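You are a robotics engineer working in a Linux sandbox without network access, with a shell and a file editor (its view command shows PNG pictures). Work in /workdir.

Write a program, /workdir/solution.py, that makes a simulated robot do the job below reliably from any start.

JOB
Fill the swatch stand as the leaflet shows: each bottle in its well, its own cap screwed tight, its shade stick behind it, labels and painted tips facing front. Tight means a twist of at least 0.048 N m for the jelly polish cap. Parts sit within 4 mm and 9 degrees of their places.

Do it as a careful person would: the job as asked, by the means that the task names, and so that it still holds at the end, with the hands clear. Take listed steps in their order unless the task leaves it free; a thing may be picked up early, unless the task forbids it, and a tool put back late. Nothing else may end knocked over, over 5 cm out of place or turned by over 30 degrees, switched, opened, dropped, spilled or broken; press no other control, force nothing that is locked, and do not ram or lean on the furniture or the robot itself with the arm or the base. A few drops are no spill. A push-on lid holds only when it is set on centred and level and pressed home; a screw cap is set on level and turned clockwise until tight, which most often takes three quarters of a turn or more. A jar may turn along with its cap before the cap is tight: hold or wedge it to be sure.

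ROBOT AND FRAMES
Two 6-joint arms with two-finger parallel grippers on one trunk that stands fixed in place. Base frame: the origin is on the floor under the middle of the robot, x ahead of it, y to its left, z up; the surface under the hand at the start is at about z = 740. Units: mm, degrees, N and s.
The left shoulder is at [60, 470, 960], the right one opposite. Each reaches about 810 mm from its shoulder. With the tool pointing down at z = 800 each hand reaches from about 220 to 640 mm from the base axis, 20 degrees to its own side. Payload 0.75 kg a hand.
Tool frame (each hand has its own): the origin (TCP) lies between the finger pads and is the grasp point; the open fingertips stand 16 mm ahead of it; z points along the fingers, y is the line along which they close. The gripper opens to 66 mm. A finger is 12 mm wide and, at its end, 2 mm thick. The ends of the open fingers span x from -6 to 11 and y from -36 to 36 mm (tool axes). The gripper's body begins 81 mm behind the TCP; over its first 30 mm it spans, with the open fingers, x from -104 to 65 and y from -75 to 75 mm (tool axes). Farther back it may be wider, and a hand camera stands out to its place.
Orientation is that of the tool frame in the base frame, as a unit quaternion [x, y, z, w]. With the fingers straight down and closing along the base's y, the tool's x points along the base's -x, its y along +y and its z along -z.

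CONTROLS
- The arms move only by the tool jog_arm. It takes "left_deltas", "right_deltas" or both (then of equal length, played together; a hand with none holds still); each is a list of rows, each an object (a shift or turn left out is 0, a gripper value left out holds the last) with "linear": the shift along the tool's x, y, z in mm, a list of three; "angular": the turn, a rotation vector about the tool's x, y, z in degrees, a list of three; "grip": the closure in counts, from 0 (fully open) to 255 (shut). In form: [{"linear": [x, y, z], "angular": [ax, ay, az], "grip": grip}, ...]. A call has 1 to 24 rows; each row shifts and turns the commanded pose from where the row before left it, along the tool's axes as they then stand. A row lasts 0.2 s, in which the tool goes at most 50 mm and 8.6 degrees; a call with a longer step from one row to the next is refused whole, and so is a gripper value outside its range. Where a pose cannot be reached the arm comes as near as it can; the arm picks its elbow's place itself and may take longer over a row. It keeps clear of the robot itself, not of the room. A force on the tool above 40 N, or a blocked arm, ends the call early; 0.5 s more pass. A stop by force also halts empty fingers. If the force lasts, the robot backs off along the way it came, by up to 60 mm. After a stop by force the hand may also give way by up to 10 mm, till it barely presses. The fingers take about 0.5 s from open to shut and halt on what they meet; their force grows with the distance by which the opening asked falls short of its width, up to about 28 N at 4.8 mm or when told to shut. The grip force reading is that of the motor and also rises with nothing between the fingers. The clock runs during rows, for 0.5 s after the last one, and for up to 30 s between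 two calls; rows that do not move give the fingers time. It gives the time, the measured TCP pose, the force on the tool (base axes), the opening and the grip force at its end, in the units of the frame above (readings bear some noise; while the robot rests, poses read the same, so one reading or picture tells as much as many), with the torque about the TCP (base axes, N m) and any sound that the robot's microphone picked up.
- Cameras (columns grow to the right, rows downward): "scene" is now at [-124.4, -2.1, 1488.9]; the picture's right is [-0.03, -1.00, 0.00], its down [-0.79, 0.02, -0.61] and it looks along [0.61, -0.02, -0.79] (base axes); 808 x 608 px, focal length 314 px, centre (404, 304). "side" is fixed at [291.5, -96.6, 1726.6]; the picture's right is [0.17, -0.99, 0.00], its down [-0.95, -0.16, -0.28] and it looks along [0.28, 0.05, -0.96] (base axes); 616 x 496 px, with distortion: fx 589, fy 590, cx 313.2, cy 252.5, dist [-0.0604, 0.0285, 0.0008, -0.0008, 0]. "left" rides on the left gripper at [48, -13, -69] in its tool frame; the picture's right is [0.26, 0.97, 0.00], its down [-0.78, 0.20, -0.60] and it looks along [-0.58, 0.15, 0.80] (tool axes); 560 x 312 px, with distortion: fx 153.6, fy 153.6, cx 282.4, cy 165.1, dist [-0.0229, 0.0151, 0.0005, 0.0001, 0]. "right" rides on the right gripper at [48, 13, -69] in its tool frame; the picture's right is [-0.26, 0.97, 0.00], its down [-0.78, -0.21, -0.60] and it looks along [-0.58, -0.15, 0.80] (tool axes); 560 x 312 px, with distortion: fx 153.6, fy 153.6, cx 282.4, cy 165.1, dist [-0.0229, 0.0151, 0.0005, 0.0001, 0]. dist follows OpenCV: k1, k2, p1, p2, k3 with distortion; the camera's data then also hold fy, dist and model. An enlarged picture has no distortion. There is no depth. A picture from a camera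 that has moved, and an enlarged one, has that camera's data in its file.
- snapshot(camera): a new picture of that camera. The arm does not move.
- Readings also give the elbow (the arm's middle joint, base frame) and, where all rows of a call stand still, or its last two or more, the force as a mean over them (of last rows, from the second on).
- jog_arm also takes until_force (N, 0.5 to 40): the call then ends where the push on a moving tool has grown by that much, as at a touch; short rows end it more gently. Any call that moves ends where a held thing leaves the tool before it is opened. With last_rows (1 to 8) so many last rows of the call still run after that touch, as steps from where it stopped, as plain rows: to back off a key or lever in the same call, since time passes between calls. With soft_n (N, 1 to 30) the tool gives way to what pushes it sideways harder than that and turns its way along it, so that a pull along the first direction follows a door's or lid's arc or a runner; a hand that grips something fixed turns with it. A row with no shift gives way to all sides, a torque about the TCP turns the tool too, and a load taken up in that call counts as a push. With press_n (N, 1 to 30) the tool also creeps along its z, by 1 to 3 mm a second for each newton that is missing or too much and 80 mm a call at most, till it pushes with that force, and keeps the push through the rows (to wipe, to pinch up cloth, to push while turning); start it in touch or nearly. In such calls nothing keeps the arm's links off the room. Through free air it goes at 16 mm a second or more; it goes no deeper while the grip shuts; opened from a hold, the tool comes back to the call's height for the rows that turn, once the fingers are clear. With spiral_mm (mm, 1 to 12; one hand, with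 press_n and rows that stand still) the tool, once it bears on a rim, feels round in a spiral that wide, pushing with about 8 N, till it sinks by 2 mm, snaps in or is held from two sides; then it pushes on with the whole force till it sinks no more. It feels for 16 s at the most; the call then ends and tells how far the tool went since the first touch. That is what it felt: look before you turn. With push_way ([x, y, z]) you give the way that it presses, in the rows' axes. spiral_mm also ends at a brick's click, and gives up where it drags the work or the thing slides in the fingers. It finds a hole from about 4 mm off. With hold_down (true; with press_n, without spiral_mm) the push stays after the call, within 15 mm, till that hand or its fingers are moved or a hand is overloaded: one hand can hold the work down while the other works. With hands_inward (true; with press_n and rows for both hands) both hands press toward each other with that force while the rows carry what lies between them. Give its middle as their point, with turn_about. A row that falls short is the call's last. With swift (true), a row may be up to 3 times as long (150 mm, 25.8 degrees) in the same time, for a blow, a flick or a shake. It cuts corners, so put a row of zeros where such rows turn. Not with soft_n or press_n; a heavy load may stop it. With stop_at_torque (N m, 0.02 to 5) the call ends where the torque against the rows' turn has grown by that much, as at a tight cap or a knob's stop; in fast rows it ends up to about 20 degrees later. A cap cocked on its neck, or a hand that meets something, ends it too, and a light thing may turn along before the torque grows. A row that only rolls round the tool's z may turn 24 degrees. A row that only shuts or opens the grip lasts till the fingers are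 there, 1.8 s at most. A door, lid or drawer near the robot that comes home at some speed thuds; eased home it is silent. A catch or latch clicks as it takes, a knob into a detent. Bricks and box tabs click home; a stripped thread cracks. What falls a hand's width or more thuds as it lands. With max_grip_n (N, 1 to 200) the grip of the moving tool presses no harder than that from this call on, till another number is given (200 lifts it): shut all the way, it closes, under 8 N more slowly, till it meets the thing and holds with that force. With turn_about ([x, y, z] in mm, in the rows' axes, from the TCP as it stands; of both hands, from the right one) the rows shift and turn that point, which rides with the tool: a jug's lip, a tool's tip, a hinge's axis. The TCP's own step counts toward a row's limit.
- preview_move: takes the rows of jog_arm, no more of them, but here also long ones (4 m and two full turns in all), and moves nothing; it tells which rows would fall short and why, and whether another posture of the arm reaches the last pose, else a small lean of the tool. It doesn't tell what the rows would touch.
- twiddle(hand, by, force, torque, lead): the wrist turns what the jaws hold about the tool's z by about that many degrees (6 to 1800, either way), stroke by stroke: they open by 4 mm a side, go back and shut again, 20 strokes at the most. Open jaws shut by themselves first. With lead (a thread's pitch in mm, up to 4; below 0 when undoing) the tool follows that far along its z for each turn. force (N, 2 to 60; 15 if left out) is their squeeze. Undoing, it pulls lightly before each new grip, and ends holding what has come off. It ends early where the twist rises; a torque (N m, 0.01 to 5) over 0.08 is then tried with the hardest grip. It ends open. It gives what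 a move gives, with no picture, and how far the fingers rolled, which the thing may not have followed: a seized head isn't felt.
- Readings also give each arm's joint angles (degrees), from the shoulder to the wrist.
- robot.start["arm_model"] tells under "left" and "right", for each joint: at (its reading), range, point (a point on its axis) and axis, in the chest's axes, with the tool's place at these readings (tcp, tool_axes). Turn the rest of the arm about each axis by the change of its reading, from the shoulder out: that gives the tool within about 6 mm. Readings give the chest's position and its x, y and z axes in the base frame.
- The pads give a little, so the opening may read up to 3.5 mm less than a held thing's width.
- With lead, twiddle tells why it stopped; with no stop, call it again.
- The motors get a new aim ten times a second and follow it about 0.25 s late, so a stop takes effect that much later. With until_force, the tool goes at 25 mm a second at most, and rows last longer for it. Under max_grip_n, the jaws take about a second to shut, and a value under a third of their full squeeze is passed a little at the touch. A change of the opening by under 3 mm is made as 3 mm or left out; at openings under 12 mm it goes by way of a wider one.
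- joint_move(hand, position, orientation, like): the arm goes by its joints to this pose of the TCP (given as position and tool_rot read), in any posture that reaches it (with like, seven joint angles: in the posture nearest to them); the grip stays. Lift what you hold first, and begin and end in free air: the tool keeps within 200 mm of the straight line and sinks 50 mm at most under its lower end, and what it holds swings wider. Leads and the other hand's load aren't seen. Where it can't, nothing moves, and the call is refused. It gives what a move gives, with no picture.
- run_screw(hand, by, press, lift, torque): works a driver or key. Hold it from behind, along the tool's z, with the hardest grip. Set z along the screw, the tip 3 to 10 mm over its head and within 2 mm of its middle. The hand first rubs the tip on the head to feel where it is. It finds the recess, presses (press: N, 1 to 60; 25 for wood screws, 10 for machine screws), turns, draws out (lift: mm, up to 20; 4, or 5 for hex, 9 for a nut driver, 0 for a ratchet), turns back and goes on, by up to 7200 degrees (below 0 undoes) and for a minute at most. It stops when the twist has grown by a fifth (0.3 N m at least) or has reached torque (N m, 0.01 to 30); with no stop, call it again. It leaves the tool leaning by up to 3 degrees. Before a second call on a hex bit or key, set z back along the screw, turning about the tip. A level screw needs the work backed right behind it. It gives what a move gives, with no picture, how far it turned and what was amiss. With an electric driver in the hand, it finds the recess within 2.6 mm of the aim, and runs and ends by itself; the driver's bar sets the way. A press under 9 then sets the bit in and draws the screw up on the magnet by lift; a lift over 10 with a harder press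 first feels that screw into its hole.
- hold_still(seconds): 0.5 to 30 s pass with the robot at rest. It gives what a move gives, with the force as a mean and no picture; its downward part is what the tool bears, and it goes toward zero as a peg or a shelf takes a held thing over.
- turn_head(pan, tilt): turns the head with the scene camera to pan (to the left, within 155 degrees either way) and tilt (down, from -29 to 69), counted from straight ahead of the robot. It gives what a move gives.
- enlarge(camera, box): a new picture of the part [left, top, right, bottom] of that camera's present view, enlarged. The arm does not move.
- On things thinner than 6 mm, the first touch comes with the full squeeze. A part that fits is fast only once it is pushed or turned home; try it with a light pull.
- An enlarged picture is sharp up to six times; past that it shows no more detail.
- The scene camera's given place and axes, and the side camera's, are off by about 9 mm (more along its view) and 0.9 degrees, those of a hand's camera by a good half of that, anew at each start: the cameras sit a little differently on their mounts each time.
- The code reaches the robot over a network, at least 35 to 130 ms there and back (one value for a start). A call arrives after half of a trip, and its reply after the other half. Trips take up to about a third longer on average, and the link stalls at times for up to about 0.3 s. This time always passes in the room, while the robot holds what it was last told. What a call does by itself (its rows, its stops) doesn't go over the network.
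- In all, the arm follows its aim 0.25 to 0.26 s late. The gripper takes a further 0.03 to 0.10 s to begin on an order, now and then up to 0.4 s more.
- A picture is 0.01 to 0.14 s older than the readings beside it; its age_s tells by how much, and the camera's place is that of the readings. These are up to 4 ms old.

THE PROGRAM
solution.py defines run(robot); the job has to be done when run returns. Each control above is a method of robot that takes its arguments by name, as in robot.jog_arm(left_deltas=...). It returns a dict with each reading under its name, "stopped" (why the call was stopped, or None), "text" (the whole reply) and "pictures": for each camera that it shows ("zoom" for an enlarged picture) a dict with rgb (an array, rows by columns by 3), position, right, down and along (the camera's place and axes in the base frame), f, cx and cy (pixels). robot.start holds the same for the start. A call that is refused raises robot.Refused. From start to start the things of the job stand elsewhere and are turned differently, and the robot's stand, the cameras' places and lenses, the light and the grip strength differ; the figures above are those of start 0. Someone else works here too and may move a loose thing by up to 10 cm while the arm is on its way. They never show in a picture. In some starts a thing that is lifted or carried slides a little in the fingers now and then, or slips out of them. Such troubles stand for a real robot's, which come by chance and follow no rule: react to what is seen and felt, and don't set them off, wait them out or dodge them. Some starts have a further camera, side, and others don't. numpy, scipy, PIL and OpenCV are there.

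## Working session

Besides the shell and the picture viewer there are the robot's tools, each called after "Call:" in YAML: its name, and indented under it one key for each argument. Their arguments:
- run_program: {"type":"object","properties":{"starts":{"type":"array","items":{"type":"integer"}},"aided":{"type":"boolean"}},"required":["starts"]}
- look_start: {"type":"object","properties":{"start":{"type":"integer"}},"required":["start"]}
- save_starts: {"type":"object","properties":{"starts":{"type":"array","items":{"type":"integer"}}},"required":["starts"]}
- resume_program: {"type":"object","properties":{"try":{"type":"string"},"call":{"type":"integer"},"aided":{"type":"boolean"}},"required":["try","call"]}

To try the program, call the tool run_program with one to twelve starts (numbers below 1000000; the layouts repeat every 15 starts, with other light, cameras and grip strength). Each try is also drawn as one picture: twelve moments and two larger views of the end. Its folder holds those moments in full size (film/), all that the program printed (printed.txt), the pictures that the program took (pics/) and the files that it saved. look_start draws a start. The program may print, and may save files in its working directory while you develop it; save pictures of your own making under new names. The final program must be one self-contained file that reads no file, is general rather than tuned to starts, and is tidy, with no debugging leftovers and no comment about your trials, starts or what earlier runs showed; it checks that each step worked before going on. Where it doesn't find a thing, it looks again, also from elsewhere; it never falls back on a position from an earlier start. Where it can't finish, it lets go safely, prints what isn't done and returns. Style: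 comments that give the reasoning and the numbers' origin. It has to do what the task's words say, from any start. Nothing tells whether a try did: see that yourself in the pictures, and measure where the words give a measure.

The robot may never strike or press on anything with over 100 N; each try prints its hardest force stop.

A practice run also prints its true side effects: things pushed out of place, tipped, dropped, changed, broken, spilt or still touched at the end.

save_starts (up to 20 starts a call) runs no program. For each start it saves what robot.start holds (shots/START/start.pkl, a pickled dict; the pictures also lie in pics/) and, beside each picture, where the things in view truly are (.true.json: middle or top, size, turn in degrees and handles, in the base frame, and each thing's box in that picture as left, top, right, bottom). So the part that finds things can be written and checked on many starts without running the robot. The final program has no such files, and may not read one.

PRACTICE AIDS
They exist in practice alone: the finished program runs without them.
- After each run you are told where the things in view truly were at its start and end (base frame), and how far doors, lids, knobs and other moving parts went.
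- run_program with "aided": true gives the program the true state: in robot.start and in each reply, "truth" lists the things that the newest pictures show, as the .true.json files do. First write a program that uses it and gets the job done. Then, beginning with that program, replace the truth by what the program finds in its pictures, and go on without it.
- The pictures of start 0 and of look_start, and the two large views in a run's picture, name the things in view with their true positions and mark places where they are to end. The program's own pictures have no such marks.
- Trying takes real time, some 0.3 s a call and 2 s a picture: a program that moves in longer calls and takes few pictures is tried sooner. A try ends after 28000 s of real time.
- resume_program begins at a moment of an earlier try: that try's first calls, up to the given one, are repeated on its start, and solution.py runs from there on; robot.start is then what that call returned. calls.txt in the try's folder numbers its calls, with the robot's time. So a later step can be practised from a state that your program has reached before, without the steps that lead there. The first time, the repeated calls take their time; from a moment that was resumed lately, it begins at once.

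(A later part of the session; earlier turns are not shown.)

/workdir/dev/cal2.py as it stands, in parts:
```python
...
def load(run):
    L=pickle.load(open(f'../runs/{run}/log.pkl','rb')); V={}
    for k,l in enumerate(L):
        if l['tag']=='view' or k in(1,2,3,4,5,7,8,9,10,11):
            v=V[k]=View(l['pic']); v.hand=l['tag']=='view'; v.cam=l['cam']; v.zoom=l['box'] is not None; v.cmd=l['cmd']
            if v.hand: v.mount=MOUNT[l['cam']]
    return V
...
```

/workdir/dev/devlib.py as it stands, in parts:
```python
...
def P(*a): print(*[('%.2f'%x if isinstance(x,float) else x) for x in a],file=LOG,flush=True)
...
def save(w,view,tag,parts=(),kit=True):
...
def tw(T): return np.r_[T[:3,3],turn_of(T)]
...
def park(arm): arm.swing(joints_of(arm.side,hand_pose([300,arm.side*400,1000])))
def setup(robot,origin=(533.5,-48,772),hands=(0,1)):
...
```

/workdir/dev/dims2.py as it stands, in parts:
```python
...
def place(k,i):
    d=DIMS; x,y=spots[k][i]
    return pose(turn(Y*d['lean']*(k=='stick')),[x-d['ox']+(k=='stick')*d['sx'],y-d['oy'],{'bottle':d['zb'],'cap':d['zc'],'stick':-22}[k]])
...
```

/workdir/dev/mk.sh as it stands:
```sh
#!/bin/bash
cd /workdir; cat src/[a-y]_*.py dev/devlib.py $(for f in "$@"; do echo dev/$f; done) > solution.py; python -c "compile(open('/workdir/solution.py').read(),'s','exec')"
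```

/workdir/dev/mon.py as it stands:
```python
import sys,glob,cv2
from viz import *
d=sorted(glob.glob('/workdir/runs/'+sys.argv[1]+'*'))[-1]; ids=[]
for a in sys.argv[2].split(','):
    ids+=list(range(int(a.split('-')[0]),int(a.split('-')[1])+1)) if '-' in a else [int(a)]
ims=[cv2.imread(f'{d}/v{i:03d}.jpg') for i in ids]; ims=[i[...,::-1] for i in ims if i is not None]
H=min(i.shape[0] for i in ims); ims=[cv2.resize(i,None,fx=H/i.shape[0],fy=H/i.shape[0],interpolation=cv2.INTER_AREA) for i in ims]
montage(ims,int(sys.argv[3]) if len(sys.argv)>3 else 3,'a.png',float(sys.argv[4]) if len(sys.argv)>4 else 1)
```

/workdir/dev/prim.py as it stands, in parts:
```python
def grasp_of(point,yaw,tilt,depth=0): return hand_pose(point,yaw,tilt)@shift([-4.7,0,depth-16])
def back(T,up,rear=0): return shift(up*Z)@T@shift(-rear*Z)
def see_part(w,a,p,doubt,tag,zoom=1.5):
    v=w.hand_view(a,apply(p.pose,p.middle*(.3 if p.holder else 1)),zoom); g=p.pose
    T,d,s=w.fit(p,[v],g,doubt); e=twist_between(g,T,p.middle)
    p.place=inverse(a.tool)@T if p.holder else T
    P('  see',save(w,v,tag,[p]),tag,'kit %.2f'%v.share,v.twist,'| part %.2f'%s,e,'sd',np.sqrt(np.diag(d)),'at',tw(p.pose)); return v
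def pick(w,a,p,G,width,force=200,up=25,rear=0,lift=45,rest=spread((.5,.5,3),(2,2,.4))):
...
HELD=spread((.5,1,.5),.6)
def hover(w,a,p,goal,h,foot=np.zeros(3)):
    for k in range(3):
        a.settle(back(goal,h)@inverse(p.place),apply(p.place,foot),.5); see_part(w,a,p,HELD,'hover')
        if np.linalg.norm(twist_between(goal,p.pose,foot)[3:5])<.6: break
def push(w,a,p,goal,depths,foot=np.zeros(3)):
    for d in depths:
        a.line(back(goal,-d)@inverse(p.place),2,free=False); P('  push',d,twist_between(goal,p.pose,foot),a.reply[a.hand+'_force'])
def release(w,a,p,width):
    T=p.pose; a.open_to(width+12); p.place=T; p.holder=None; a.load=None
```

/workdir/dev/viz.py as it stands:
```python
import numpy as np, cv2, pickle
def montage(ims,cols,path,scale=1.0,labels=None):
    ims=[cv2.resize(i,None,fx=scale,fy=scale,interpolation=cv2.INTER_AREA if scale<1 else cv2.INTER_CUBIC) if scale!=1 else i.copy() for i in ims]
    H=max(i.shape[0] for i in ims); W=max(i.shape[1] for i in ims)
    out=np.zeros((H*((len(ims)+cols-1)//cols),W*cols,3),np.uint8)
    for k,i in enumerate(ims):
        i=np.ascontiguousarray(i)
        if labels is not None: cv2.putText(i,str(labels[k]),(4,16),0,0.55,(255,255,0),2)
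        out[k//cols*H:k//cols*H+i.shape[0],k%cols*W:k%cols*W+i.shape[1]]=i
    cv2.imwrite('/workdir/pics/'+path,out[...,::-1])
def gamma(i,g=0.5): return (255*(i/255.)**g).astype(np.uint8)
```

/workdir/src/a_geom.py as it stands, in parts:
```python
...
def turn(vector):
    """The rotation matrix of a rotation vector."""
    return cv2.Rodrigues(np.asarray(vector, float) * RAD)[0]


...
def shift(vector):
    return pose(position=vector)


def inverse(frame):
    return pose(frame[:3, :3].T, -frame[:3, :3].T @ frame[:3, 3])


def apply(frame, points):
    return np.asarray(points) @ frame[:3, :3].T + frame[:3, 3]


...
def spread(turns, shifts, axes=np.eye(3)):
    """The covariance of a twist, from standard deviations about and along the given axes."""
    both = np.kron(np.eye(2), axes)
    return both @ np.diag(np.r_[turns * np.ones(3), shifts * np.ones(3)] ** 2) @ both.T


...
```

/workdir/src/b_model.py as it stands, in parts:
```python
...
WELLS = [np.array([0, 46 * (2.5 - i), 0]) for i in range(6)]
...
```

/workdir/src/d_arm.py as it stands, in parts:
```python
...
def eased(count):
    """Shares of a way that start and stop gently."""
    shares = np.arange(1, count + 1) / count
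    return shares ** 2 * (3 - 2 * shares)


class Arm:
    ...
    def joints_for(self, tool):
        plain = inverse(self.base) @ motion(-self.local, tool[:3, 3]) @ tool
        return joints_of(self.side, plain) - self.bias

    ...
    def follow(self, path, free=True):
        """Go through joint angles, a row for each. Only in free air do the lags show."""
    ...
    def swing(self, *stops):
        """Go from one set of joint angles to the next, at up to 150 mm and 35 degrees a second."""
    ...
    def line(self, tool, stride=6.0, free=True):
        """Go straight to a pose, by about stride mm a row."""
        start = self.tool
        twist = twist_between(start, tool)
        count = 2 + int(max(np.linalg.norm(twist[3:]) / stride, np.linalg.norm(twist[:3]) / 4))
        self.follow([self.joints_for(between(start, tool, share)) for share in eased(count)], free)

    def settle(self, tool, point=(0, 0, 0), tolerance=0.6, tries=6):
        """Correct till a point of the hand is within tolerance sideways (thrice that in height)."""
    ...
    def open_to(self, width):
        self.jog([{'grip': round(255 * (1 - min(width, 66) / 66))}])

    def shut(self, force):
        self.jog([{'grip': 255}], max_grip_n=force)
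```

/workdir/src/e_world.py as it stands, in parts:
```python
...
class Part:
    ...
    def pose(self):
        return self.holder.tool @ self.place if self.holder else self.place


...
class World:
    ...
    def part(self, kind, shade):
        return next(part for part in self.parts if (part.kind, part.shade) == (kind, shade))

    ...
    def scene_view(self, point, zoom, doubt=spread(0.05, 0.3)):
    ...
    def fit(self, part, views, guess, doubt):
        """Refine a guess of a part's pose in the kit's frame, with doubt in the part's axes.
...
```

```bash
cd /workdir/dev; tail -n +12 ../runs/011_start2/out.txt; python mon.py 011 9-17
```

```text
PICK bottle 01 Snow left reserve 22.99
  see 9 pre kit 0.89 [-0.1 -0.1  0.2 -0.5 -0.1  0.4] | part 0.91 [-0.2  0.  -0.8 -0.4  0.1  0.3] sd [0.3 0.5 1.3 0.3 0.1 0.3] at [-11.  235.1 -23.7  -0.2   0.   -0.8]
  see 10 at kit 0.87 [ 0.  -0.1  0.  -0.2  0.5  0. ] | part 0.77 [-0.   0.  -0.  -0.3  0.3 -0. ] sd [0.2 0.2 1.1 0.2 0.1 0.2] at [-11.3 235.4 -23.7  -0.2   0.   -0.9]
  err [ 0.   0.2 -0.2  0.1 -0.3  0. ]
  shut 21.20 33.10 [ 0.   0.2 -0.2  0.6 -0.6  0.1]
  see 11 shut kit 0.93 [ 0.  -0.1 -0.  -0.2  0.2 -0.1] | part 0.80 [ 0.1 -0.8  0.1  0.4 -0.7  0.3] sd [0.6 1.7 1.1 0.6 0.2 0.4] at [-11.1 234.8 -23.3  -0.   -0.8  -0.8]
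  see 12 lifted kit 0.86 [-0.  -0.  -0.   0.5 -0.7  0.2] | part 0.62 [ 0.4  0.5  0.2 -0.5 -0.1  0.8] sd [0.7 1.9 1.2 0.5 0.1 0.5] at [-12.9 236.3  17.4   0.7  -0.   -0.5]
  see 13 over kit 0.82 [ 0.1  0.1 -0.1  0.4 -1.1 -0.1] | part 0.70 [ 0.2 -0.  -0.   0.1 -0.  -0.2] sd [0.4 0.9 0.5 0.3 0.1 0.4] at [  0.  114.9  30.2   0.7   0.2   0.5]
  see 14 hover kit 0.88 [ 0.1  0.1  0.1 -0.1  0.1  0.1] | part 0.76 [-0.2 -0.5  0.1  0.1  0.  -0.4] sd [0.4 0.8 0.5 0.3 0.1 0.3] at [ -1.  115.9   1.6   0.4  -0.2   0.4]
  see 15 hover kit 0.87 [-0.   0.   0.  -0.1  0.1 -0.2] | part 0.71 [-0.  -0.2  0.1  0.2  0.1 -0.2] sd [0.4 0.8 0.5 0.3 0.1 0.3] at [  0.1 115.    3.    0.3  -0.4   0.7]
  push 2 [-0.3  0.   0.2  0.1 -0.5 -2.1] [1.7, -1.3, 1.5]
  push 5 [ 0.  -0.3 -0.2  0.9 -0.1 -3.6] [-0.4, -0.8, 0.7]
  see 16 in kit 0.84 [ 0.   0.1  0.   0.  -0.1 -0. ] | part 0.75 [-0.1  0.1  0.1 -0.1 -0.  -0. ] sd [0.4 0.9 0.5 0.4 0.1 0.3] at [  0.3 114.5  -3.6   0.1  -0.1  -0.1]
  push 12 [  0.1  -0.1  -0.2   0.5  -0.4 -11.3] [0.4, -1.5, 2.0]
  see 17 left kit 0.86 [-0.  -0.  -0.1 -0.3 -0.3  0.1] | part 0.57 [ 0.1  0.   0.  -0.  -0.6  4.5] sd [1.1 1.4 1.3 0.5 0.2 0.6] at [ -0.  114.4 -17.5   0.1   0.    0. ]
PICK bottle 02 Coral left reserve 19.00
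  see 18 pre kit 0.76 [ 0.4 -0.5  0.5  0.7  2.6 -0.1] | part 0.93 [ 0.1  0.   0.7 -0.3 -0.4  0.1] sd [0.3 0.5 1.4 0.3 0.1 0.3] at [-60.8 189.6 -23.9   0.1   0.    0.7]
  see 19 at kit 0.85 [ 0.  -0.  -0.  -0.7  0.1  0.9] | part 0.78 [ 0.   0.   0.3 -0.1 -0.6  0. ] sd [0.2 0.2 1.2 0.3 0.1 0.2] at [-60.9 189.  -23.9   0.2   0.    1. ]
  err [ 0.1 -0.1  0.2  0.   1.  -1.4]
  shut 21.80 10.30 [ 0.1 -0.2  0.4  0.8  0.6 -0.5]
  see 20 shut kit 0.90 [ 0.  -0.   0.1 -0.2  0.5 -0.1] | part 0.74 [ 0.6 -0.   0.5  1.1  0.8  0.2] sd [0.5 2.1 1.1 0.6 0.1 0.3] at [-60.9 190.3 -24.    0.9   0.1   1.4]
  see 21 lifted kit 0.77 [ 0.1 -0.2 -0.1  0.4  0.2 -0.1] | part 0.58 [-0.5 -0.1 -0.3 -0.1 -0.2  0. ] sd [0.8 2.2 1.1 0.7 0.2 0.5] at [-60.  188.8  23.5   0.5  -0.3   0.8]
  see 22 over kit 0.81 [ 0.  -0.2 -0.2  0.1 -0.8 -1.3] | part 0.61 [ 0.1  0.3 -0.  -0.3  0.1  0.3] sd [0.3 0.9 0.5 0.4 0.1 0.3] at [-0.4 67.7 25.2  0.6  0.5 -0.1]
  see 23 hover kit 0.86 [-0.  -0.1  0.   0.  -0.2  0. ] | part 0.58 [-0.1 -0.  -0.  -0.2 -0.   0.1] sd [0.4 0.9 0.5 0.4 0.1 0.3] at [-0.7 69.3  1.7 -0.  -0.1  0.4]
  see 24 hover kit 0.84 [ 0.  -0.  -0.  -0.1 -0.1 -0.1] | part 0.61 [-0.1 -0.  -0.   0.   0.   0. ] sd [0.4 0.9 0.5 0.3 0.1 0.3] at [-2.1 69.2  0.7  0.   0.2  0. ]
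  see 25 hover kit 0.81 [ 0.  -0.   0.   0.3  0.1 -0. ] | part 0.60 [ 0.1  0.  -0.   0.   0.  -0. ] sd [0.4 0.9 0.5 0.4 0.1 0.3] at [-0.6 68.9  3.1 -0.1  0.1 -0.3]
  push 2 [-0.2 -0.3 -0.   1.8 -1.2 -0.9] [-5.3, 6.7, 1.3]
  push 5 [-0.2 -0.2 -0.1  0.1 -0.  -6.5] [3.5, -2.2, 1.8]
  see 26 in kit 0.81 [-0.1  0.  -0.1 -0.1  0.1 -0.5] | part 0.40 [ 0.1  0.  -0.  -0.1 -0.  -0. ] sd [0.4 1.  0.5 0.5 0.2 0.3] at [-0.2 68.6 -6.7 -0.2 -0.1 -0.3]
  push 12 [  0.1   0.2  -0.1  -0.1   0.7 -10.7] [-3.1, 4.7, 1.6]
  see 27 left kit 0.80 [ 0.1 -0.1 -0.   0.2 -0.3  0.2] | part 0.98 [-0.2  0.3 -0.3 -0.1  0.5  9.2] sd [0.6 1.3 1.2 0.5 0.1 0.4] at [ -0.2  69.4 -12.8  -0.2   0.3  -0.3]
PICK bottle 03 Ice left reserve 15.68
  see 28 pre kit 0.79 [ 0.6 -0.3  0.3 -1.3  0.8  1. ] | part 0.56 [ 0.1  0.  -0.2 -0.9 -0.4 -0.1] sd [0.4 0.5 2.  0.8 0.1 0.3] at [-11.4 279.7 -24.1   0.1   0.   -0.2]
  see 29 at kit 0.65 [ 0.  -0.   0.  -0.3  0.5  0.2] | part 0.28 [ 0.  -0.   0.3  0.   1.2  0.1] sd [0.2 0.2 1.5 0.9 0.2 0.2] at [-11.4 280.9 -24.    0.1   0.    0.1]
  err [-0.1  0.4 -0.3  0.4  0.4 -0.2]
  shut 21.20 33.20 [-0.2  0.4  0.3  0.9  0.3 -0.1]
  see 30 shut kit 0.75 [-0.  -0.   0.  -0.2  0.1 -0.3] | part 0.29 [ 0.4 -0.4 -0.   0.1 -0.2  0.9] sd [1.3 2.8 1.5 1.4 0.5 0.3] at [-12.  280.7 -23.1   0.5  -0.5   0.2]
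  see 31 lifted kit 0.61 [ 0.6 -0.1 -0.1  0.4 -1.1  0.1] | part 0.38 [ 0.8 -0.4 -0.  -0.4  0.2 -0. ] sd [0.6 2.5 1.4 0.7 0.2 0.2] at [-15.2 281.4  19.6   2.1  -0.3  -0.1]
  see 32 over kit 0.83 [-0.1 -0.3 -0.1  0.  -0.2 -0.8] | part 0.41 [ 0.   0.3  0.  -0.4 -0.1 -0.8] sd [0.4 1.  0.5 0.4 0.1 0.2] at [ 0.6 26.6 25.   0.4 -0.   0.7]
  see 33 hover kit 0.72 [-0.  -0.   0.1 -0.1  0.1 -0.4] | part 0.31 [-0.   0.1 -0.  -0.2  0.   0.3] sd [0.5 1.  0.5 0.4 0.1 0.4] at [-0.9 22.9  4.6  0.  -0.1  0.3]
  see 34 hover kit 0.76 [ 0.  -0.  -0.  -0.1 -0.4  0.3] | part 0.35 [-0.   0.1  0.  -0.2 -0.   0.7] sd [0.4 1.  0.5 0.4 0.1 0.2] at [-1.2 22.4  3.5  0.1  0.2  0. ]
  see 35 hover kit 0.75 [-0.  -0.   0.   0.1  0.1 -0.2] | part 0.30 [-0.   0.1  0.  -0.2 -0.   0.1] sd [0.4 1.  0.5 0.5 0.2 0.2] at [-0.9 22.6  3.6  0.   0.3  0.1]
  push 2 [ 0.2  0.2  0.3 -0.9  0.5 -3.5] [-0.7, 1.1, 2.1]
  push 5 [ 0.2  0.3 -0.2 -0.7  0.5 -6.8] [-0.7, 0.4, -2.6]
  see 36 in kit 0.77 [ 0.  -0.  -0.  -0.2 -0.3 -0.2] | part 0.23 [ 0.1  0.1  0.   0.   0.  -0.2] sd [0.5 1.  0.5 0.6 0.2 0.2] at [-1.6 23.2 -6.9  0.3  0.4 -0.2]
  push 12 [ -0.2  -0.   -0.1  -0.   -1.  -10.3] [-8.2, 10.6, 3.5]
  see 37 left kit 0.73 [-0.   0.   0.   0.4  0.1  0. ] | part 0.60 [ 0.2  0.  -0.5 -0.1 -0.5  8. ] sd [0.7 1.4 1.4 0.6 0.2 0.3] at [ -0.1  22.6 -14.    0.2   0.   -0.5]
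time 222.60
```

View /workdir/pics/a.png

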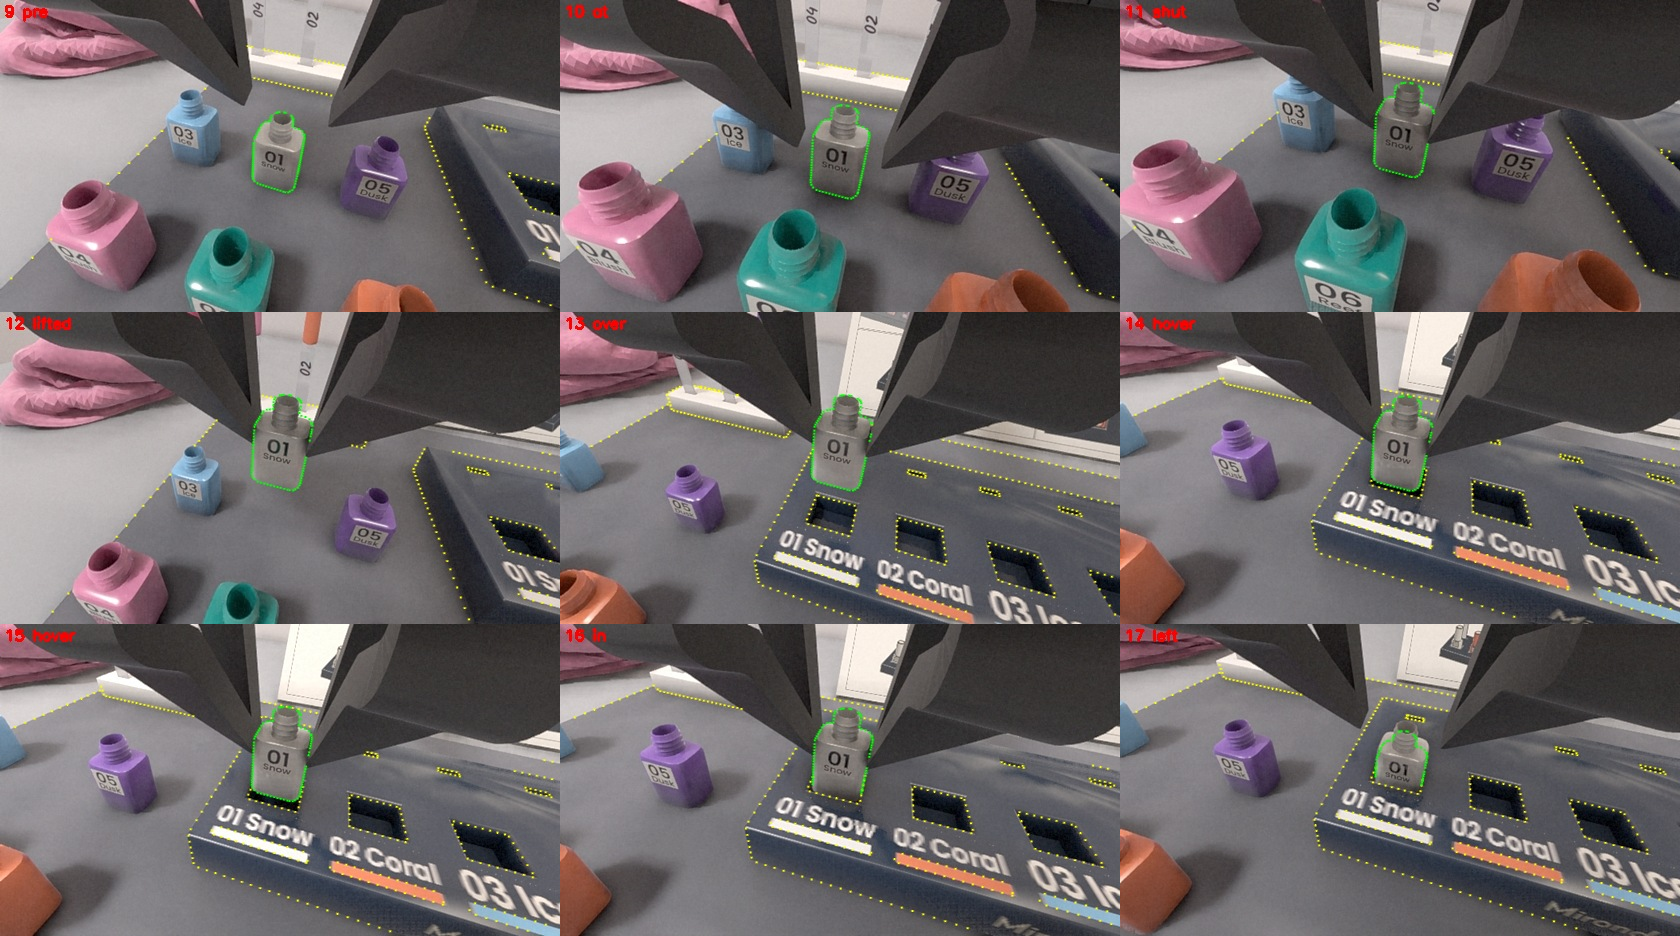

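```bash
cd /workdir/dev; cat >> devlib.py <<'EOF'
class Proxy:
    """counts calls, keeps the last truth"""
    def __init__(s,robot,calls=0): s._r=robot; s.calls=calls; s.start=robot.start; s.Refused=robot.Refused; s.truth=None; s.clock=0; s.pics=0
    def __getattr__(s,k):
        def f(**kw):
            r=getattr(s._r,k)(**kw); s.calls+=1; s.pics+=k in('enlarge','snapshot')
            if r.get('truth') and k in('enlarge','snapshot'): s.truth=r['truth']
            s.clock=r.get('clock',s.clock)
            if r.get('stopped') or any('sound' in str(x) for x in r): P('   !!',s.calls,k,r.get('stopped'),{x:r[x] for x in r if 'sound' in x})
            new=set(r)-KEYS
            if new and KEYS: P('   new keys',{x:str(r[x])[:150] for x in new})
            KEYS.update(r)
            return r
        return f
KEYS=set()
def things(t):
    if isinstance(t,dict): t=t.get('things',None) or [x for v in t.values() if isinstance(v,(list,dict)) for x in things(v)]
    return t or []
def truth_near(robot,name,xy):
    c=[t for t in things(robot.truth) if name in t['name']]
    if not c: return None
    t=min(c,key=lambda t:np.hypot(t['centre'][0]-xy[0],t['centre'][1]-xy[1])); return {k:v for k,v in t.items() if k not in('name','size','box')}
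def checkpoint(w,tag=''):
    d=dict(calls=w.robot.calls,head=w.head,scene=w.robot.start['pictures']['scene'],arms=[{k:v for k,v in a.__dict__.items() if k not in('robot','load','reply')} for a in w.arms],
        parts=[{k:(v.hand if k=='holder' and v else v) for k,v in p.__dict__.items() if k not in('solids',)} for p in w.parts],rest={k:v for k,v in w.__dict__.items() if k not in('robot','arms','parts','head')})
    try: pickle.dump(d,open(f'ck{w.robot.calls}.pkl','wb'))
    except Exception as e: P('no checkpoint',e)
    P('CHECKPOINT',w.robot.calls,tag,'clock %.0f real %.0f pics %d'%(w.robot.clock,time.time()-T0,w.robot.pics))
def restore(robot,path):
    d=pickle.load(open(path,'rb')); robot.start['pictures']={'scene':d['scene'],**{a['hand']:a['camera'] for a in d['arms']}}
    robot=Proxy(robot,d['calls']); w=World(robot); w.head=d['head']; w.__dict__.update(d['rest'])
    for a,x in zip(w.arms,d['arms']): a.__dict__.update(x)
    for p,x in zip(w.parts,d['parts']):
        p.__dict__.update(x)
        if p.holder: p.holder=w.arms[p.holder=='right']; p.holder.load=p
    return w
EOF
cat > e9.py <<'EOF'
def run(robot):
    import os; P(os.getcwd(),os.path.exists('/workdir/runs'))
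    robot.start['pictures']={c:robot.snapshot(camera=c)['pictures'][c] for c in ('scene','left','right')}
    robot=Proxy(robot,175)
    w=setup(robot,hands=(1,)); a=w.arms[1]
    for i in range(3): w.part('bottle',i).place=shift(WELLS[i]-13*Z)
    try:
        i=2; tilt=30; p=w.part('cap',i); b=w.part('bottle',i)
        pick(w,a,p,grasp_of([0,0,20],20,tilt,2),17,12,lift=40)
        goal=pose(turn(55*Z),WELLS[i]+27*Z); brush=-24*Z
        a.swing(a.joints_for(back(goal,40)@inverse(p.place))); v=see_part(w,a,p,HELD,'over')
        T,d,s=w.fit(b,[v],b.place,spread(1,(.5,.5,.3))); P('bottle',s,tw(T)); goal[:2,3]=apply(T,40*Z)[:2]
        hover(w,a,p,goal,28,brush); checkpoint(w,'brush above')
        push(w,a,p,goal,(-15,)); hover(w,a,p,goal,4); push(w,a,p,goal,(1,4,7,10,14)); see_part(w,a,p,HELD,'on'); P(truth_near(robot,'cap',(533,-25))); checkpoint(w,'on')
        G=p.place.copy()
        for k in range(9):
            start=pose(turn(55*Z),[*goal[:2,3],p.pose[2,3]])
            path=[a.joints_for(shift(-3*u*Z)@start@pose(turn(-70*u*Z))@inverse(G)) for u in eased(12)]
            a.follow(path,free=False); P('stroke',k,tw(p.pose),a.reply['right_wrist_torque'],a.reply['right_force'],a.opening)
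            see_part(w,a,p,HELD,'turned'); T=p.pose; a.open_to(27); p.place=T; p.holder=None; a.load=None
            start=pose(turn(55*Z),[*goal[:2,3],T[2,3]])
            a.follow([a.joints_for(start@pose(turn(-70*(1-u)*Z))@inverse(G)) for u in eased(10)])
            p.place=start; see_part(w,a,p,spread((1,1,.1),1),'free'); P(truth_near(robot,'cap',(533,-25)))
            start[2,3]=p.place[2,3]; a.settle(start@inverse(G),tolerance=.8); a.shut(8); p.holder=a; a.load=p; p.place=G.copy()
        release(w,a,p,17); a.line(back(a.tool,40))
    except Exception: P(traceback.format_exc())
    park(a); save(w,w.scene_view(WELLS[2],6),'end',kit=False); P('time',time.time()-T0)
EOF
./mk.sh prim.py e9.py
```

```text
(no output)
```

Call:
resume_program:
  try: "011_start2"
  call: 172
  aided: true

```text
start 2: the program ran to its end; ended at 467 s after 157 calls; force stops 0; side effects: none; picture: runs/012_start2/film.png
truly, at the start (base frame, mm): jelly polish bottle middle [523.0, 187.0, 768.0], turned -90.0 degrees; shade stick middle [616.0, -243.0, 800.0], turned -90.0 degrees; jelly polish bottle middle [473.0, 142.0, 768.0], turned -90.0 degrees; shade stick middle [616.0, 190.0, 800.0], turned -90.0 degrees; jelly polish bottle middle [523.0, 232.0, 768.0], turned -90.0 degrees; shade stick middle [616.0, -329.0, 800.0], turned -90.0 degrees; jelly polish bottle middle [473.0, 232.0, 768.0], turned -90.0 degrees; shade stick middle [616.0, 233.0, 800.0], turned -90.0 degrees; jelly polish bottle middle [523.0, 142.0, 768.0], turned -90.0 degrees; shade stick middle [616.0, 147.0, 800.0], turned -90.0 degrees; jelly polish bottle middle [473.0, 187.0, 768.0], turned -90.0 degrees; shade stick middle [616.0, -286.0, 800.0], turned -90.0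 degrees; jelly polish cap middle [473.0, -328.0, 782.0], turned -90.0 degrees; jelly polish cap middle [523.0, -283.0, 782.0], turned -90.0 degrees; jelly polish cap middle [473.0, -238.0, 782.0], turned -90.0 degrees; jelly polish cap middle [523.0, -328.0, 782.0], turned -90.0 degrees
truly, at the end (base frame, mm): jelly polish bottle middle [534.0, 67.0, 779.0], turned -89.0 degrees; shade stick middle [615.0, -243.0, 800.0], turned -90.0 degrees; jelly polish bottle middle [534.0, 22.0, 779.0], turned -91.0 degrees; shade stick middle [615.0, 190.0, 800.0], turned -90.0 degrees; jelly polish bottle middle [534.0, -25.0, 779.0], turned -95.0 degrees; shade stick middle [615.0, -329.0, 800.0], turned -90.0 degrees; jelly polish bottle middle [473.0, 232.0, 768.0], turned -90.0 degrees; shade stick middle [615.0, 233.0, 800.0], turned -90.0 degrees; jelly polish bottle middle [523.0, 142.0, 768.0], turned -90.0 degrees; shade stick middle [615.0, 147.0, 800.0], turned -90.0 degrees; jelly polish bottle middle [473.0, 187.0, 768.0], turned -90.0 degrees; shade stick middle [615.0, -286.0, 800.0], turned -90.0 degrees; jelly polish cap middle [473.0, -328.0, 782.0], turned -90.0 degrees; jelly polish cap middle [523.0, -283.0, 782.0], turned -90.0 degrees; jelly polish cap middle [534.0, -25.0, 794.0], turned 144.0 degrees; jelly polish cap middle [523.0, -328.0, 782.0], turned -90.0 degrees
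```

```bash
cd /workdir/dev; cat ../runs/012*/out.txt | sed 's/ sd \[[^]]*\]//'; python mon.py 012 5-16
```

```text
/workdir/runs/012_start2 True
   new keys {"right joints allow a turn about the tool's z of": '[160.0, -190.0]'}
   new keys {'taken': ''}
   new keys {'2.80 times; it has an f, cx and cy of its own': ''}
scene 0.92 [ -0.5   0.1   0.6 -20.3   2.5   6.7]
   new keys {'left_mean force': '[-1.66, 0.68, -0.94]', 'right_mean force': '[-1.62, -2.26, 0.55]'}
   new keys {'2.18 times; it has an f, cx and cy of its own': ''}
right mount 1.00 [ 0.3 -1.4 -0.6  1.6  3.5  6.5]
   new keys {'0.99 times; it has an f, cx and cy of its own': ''}
 view 1 0.84 [-2.3 -1.3 -0.3  3.2 -3.3  0.9] bias [-0.   0.   0.  -2.9  0.4  1. ] local [-0. -0. -0. -0.  0.  0.]
 view 2 0.88 [-0.2 -0.7 -0.7  1.3 -1.5 -0.6] bias [-0.  -0.1 -1.  -2.6  1.5  0.6] local [-0.  -0.2 -0.1 -0.3 -0.3 -0.4]
 view 3 0.93 [ 0.7  0.4 -0.1 -1.3  1.4 -0.5] bias [ 0.  -0.5 -0.8 -2.5  1.8  1. ] local [ 0.5  0.1 -0.1 -0.8  0.5 -0.3]
 view 4 0.90 [-0.4 -0.2  0.1  1.7 -0.3  0.1] bias [ 0.  -0.3 -1.2 -2.6  2.   1.4] local [-0.1 -0.1  0.   0.4  0.  -0.1]
PICK cap 03 Ice right reserve -1.66
   new keys {'1.49 times; it has an f, cx and cy of its own': ''}
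  see 5 pre kit 0.92 [ 0.4 -0.  -0.2 -1.1 -0.3  0.6] | part 0.60 [-0.  -0.   0.1  0.2 -0.4 -0. ] at [ -60.3 -190.4    5.7   -0.    -0.     0.1]
  see 6 at kit 0.88 [ 0.1  0.1  0.  -0.4 -0.2 -0. ] | part 0.28 [ 0.   0.   0.   0.3  0.1 -0. ] at [ -60.1 -190.3    5.7    0.    -0.     0.1]
  err [-0.1  0.3  0.2 -0.1 -0.2  0.1]
  shut 15.70 10.20 [0.1 0.1 0.1 0.5 0.8 0.5]
  see 7 shut kit 0.94 [ 0.1  0.  -0.  -0.1 -0.1  0.2] | part 0.34 [-0.2 -0.5 -0.1  0.1  0.5  0. ] at [ -60.3 -189.8    5.4    0.    -0.4    0.1]
  see 8 lifted kit 0.92 [ 0.  -0.1 -0.   0.   0.5 -0.3] | part 0.45 [ 1.  -0.6  0.   0.5  0.4  0.7] at [ -60.6 -189.7   41.     0.7   -0.6    0.1]
  see 9 over kit 0.86 [ 0.7  1.3  0.1 -1.3  1.5 -1.1] | part 0.32 [-0.   0.2  0.   0.  -0.1 -0.1] at [-1.1 25.3 60.4  0.9  1.5 55.6]
bottle 0.26 [  0.8  22.9 -12.9   0.1   0.7   0. ]
  see 10 hover kit 0.85 [ 0.2  0.3  0.   0.   0.  -0.2] | part 0.33 [-0.1 -0.1  0.   0.  -0.1  0.1] at [ 1.8 21.3 51.6 -0.2  0.7 55. ]
  see 11 hover kit 0.84 [ 0.2  0.2  0.  -0.1 -0.  -0.2] | part 0.38 [-0.1 -0.   0.  -0.  -0.1  0.1] at [ 1.3 22.7 53.6  0.2  0.8 53.8]
CHECKPOINT 226 brush above clock 307 real 287 pics 16
  push -15 [-0.1  0.2 -0.  -2.5 -0.3  9.6] [-4.8, -4.2, -0.6]
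  see 12 hover kit 0.85 [ 0.1  0.3 -0.  -0.3  0.8 -0. ] | part 0.29 [-0.1 -0.   0.  -0.1 -0.1 -0. ] at [ 2.1 23.8 31.4 -0.2 -0.2 55.1]
  see 13 hover kit 0.87 [ 0.1  0.1 -0.   0.2  0.5 -0.3] | part 0.33 [-0.  -0.   0.  -0.  -0.1  0.1] at [ 3.  23.5 31.3  0.2 -0.1 54.7]
  see 14 hover kit 0.85 [ 0.1  0.1 -0.  -0.1  0.3 -0. ] | part 0.33 [-0.  -0.1  0.  -0.1 -0.1  0.1] at [ 2.5 22.6 29.3  0.4 -0.1 54.9]
  push 1 [-0.4 -0.2  0.1 -0.6 -0.8 -0.6] [-2.3, -2.3, 1.7]
  push 4 [-0.3  0.2  0.2 -1.3 -0.8 -4.6] [-5.3, -3.3, 1.2]
  push 7 [-0.1  0.1  0.1 -0.4 -0.3 -4.5] [-2.7, -0.5, 3.0]
  push 10 [ 0.3  0.1 -0.2 -0.2  0.7 -4.8] [-2.0, -2.2, 5.1]
  push 14 [ 0.5 -0.3  0.   1.1  2.4 -4.8] [-0.9, -1.3, 8.7]
  see 15 on kit 0.84 [ 0.1  0.1 -0.  -0.1 -0.2  0.1] | part 0.29 [-0.   0.1  0.  -0.2  0.   0.1] at [ 3.  25.2 21.8  0.6 -0.5 55. ]
{'centre': [535.0, -24.0, 798.0], 'yaw': -35.0, 'tilt': 2, 'foot_top_z': [768.0, 828.0]}
CHECKPOINT 254 on clock 341 real 350 pics 20
stroke 0 [  0.6  24.2  22.5  -0.2  -0.7 -14.4] [0.11, 0.01, 0.05] [-5.7, -5.2, 3.1] 15.70
  see 16 turned kit 0.81 [-0.7 -0.5  0.1  1.2 -0.5 -0.8] | part 0.36 [ 0.   0.   0.  -0.1 -0.2 -0. ] at [  1.9  23.   21.1  -0.8  -1.3 -14.3]
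  see 17 free kit 0.81 [ 0.8  0.8 -0.1 -0.5  1.2 -0.5] | part 0.42 [-0.1  0.3  0.  -0.   0.1  1.1] at [ 1.1 22.9 22.2  0.1  0.3 55. ]
{'centre': [534.0, -25.0, 797.0], 'yaw': -102.0, 'tilt': 0, 'foot_top_z': [768.0, 827.0]}
stroke 1 [  0.6  23.9  20.6  -0.3  -0.6 -14.3] [0.04, -0.04, 0.05] [-4.9, -5.9, 2.6] 15.90
  see 18 turned kit 0.82 [-0.6 -0.5  0.1  1.1 -0.8 -0.5] | part 0.28 [ 0.1  0.1  0.  -0.  -0.   0.1] at [  1.6  23.   19.6  -0.7  -1.2 -14.1]
  see 19 free kit 0.82 [ 0.8  0.7 -0.1 -0.4  1.1 -0.5] | part 0.34 [ 0.1  0.3  0.  -0.2  0.2  0.2] at [ 1.  23.  19.8  0.3  0.2 55. ]
{'centre': [534.0, -25.0, 797.0], 'yaw': -169.0, 'tilt': 0, 'foot_top_z': [767.0, 826.0]}
stroke 2 [  0.6  23.6  14.9  -0.2  -0.7 -14.6] [0.12, 0.02, 0.01] [-3.6, -3.6, 0.5] 16.20
  see 20 turned kit 0.81 [-0.6 -0.4  0.2  0.7 -0.4 -0.5] | part 0.23 [ 0.   0.   0.  -0.1 -0.3 -0. ] at [  1.1  22.6  13.9  -0.6  -1.1 -14.3]
  see 21 free kit 0.84 [ 0.8  0.7 -0.1 -0.6  0.7 -0.5] | part 0.44 [ 0.   0.2 -0.  -0.1  0.   0.5] at [ 1.1 22.8 14.4  0.1  0.2 55. ]
{'centre': [534.0, -25.0, 796.0], 'yaw': 135.0, 'tilt': 0, 'foot_top_z': [767.0, 826.0]}
stroke 3 [  0.5  23.4  12.5  -0.2  -0.7 -14.2] [0.12, 0.01, 0.07] [-5.3, -5.4, 0.8] 16.50
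  see 22 turned kit 0.84 [-0.5 -0.4  0.2  0.5 -0.5 -0.3] | part 0.21 [ 0.  -0.   0.  -0.1 -0.3 -0. ] at [  1.   22.3  11.6  -0.6  -1.1 -14. ]
  see 23 free kit 0.83 [ 0.7  0.6 -0.2 -0.5  0.7 -0.5] | part 0.41 [-0.   0.1 -0.  -0.   0.2  0.5] at [ 1.1 22.9 12.   0.   0.1 55. ]
{'centre': [534.0, -25.0, 796.0], 'yaw': 64.0, 'tilt': 0, 'foot_top_z': [766.0, 825.0]}
stroke 4 [  0.9  24.    9.1  -0.4  -0.5 -14.6] [0.1, 0.0, 0.04] [-4.8, -5.7, 0.4] 15.90
  see 24 turned kit 0.83 [-0.5 -0.2  0.2  0.1 -0.6 -0.3] | part 0.16 [ 0.   0.   0.   0.  -0.2  0.1] at [  1.   22.9   8.6  -0.7  -0.7 -14.4]
  see 25 free kit 0.78 [ 0.7  0.6 -0.2 -0.4  0.8 -0.5] | part 0.45 [-0.1  0.1 -0.   0.   0.3  0.6] at [ 1.2 23.   9.2 -0.   0.1 55. ]
{'centre': [534.0, -25.0, 796.0], 'yaw': 6.0, 'tilt': 0, 'foot_top_z': [766.0, 825.0]}
stroke 5 [  0.8  23.7   7.7  -0.1  -0.6 -14.6] [0.11, 0.01, 0.06] [-5.1, -5.4, 0.3] 16.80
  see 26 turned kit 0.83 [-0.6 -0.1  0.2  0.3 -0.4 -0.1] | part 0.10 [ 0.  -0.   0.  -0.1 -0.2 -0. ] at [  0.7  22.9   7.1  -0.6  -0.8 -14.4]
  see 27 free kit 0.80 [ 0.7  0.5 -0.2 -0.6  0.7 -0.4] | part 0.42 [-0.   0.1 -0.  -0.   0.3  0.6] at [ 1.2 23.   7.7  0.   0.1 55. ]
{'centre': [534.0, -25.0, 795.0], 'yaw': -57.0, 'tilt': 0, 'foot_top_z': [766.0, 825.0]}
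stroke 6 [ -0.1  23.5   4.8  -0.1  -0.5 -14.2] [0.15, -0.05, 0.04] [-4.2, -4.6, 0.4] 15.70
  see 28 turned kit 0.83 [-0.6 -0.   0.1  0.4 -0.1  0.1] | part 0.17 [ 0.   0.   0.   0.  -0.1  0.1] at [  0.1  22.9   4.2  -0.7  -0.6 -14. ]
  see 29 free kit 0.70 [ 0.7  0.4 -0.2 -0.5  0.4 -0.6] | part 0.29 [-0.   0.1 -0.  -0.2  0.3  0.6] at [ 1.  23.1  4.8  0.   0.1 55. ]
{'centre': [534.0, -25.0, 795.0], 'yaw': -128.0, 'tilt': 0, 'foot_top_z': [765.0, 824.0]}
stroke 7 [  1.4  24.7   4.3  -0.4  -0.8 -14.7] [-0.13, 0.14, -0.04] [-1.6, 1.0, 5.9] 16.20
  see 30 turned kit 0.82 [-0.6 -0.1  0.2  0.1 -0.4  0.1] | part 0.22 [ 0.   0.   0.   0.  -0.2  0.1] at [  1.4  23.9   4.   -0.9  -0.9 -14.5]
  see 31 free kit 0.72 [ 0.7  0.4 -0.2 -0.5  0.3 -0.6] | part 0.33 [ 0.1  0.4 -0.  -0.   0.5  0.5] at [ 1.1 23.3  4.5  0.2  0.3 55. ]
{'centre': [534.0, -25.0, 794.0], 'yaw': 180.0, 'tilt': 0, 'foot_top_z': [765.0, 824.0]}
stroke 8 [  0.1  23.7   3.9  -0.5  -0.5 -14.3] [0.11, 0.0, 0.13] [-5.0, -6.7, 2.8] 15.70
  see 32 turned kit 0.84 [-0.5 -0.1  0.2  0.1 -0.1 -0.1] | part 0.12 [ 0.  0. -0.  0. -0.  0.] at [  0.1  23.3   3.7  -1.   -0.6 -14.1]
  see 33 free kit 0.72 [ 0.7  0.4 -0.2 -0.5  0.5 -0.2] | part 0.29 [-0.   0.1 -0.  -0.3  0.2  0.4] at [ 0.9 23.   4.   0.1  0.1 55. ]
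{'centre': [534.0, -25.0, 794.0], 'yaw': 143.0, 'tilt': 0, 'foot_top_z': [765.0, 824.0]}
   new keys {'5.96 times; it has an f, cx and cy of its own': ''}
time 544.33
```

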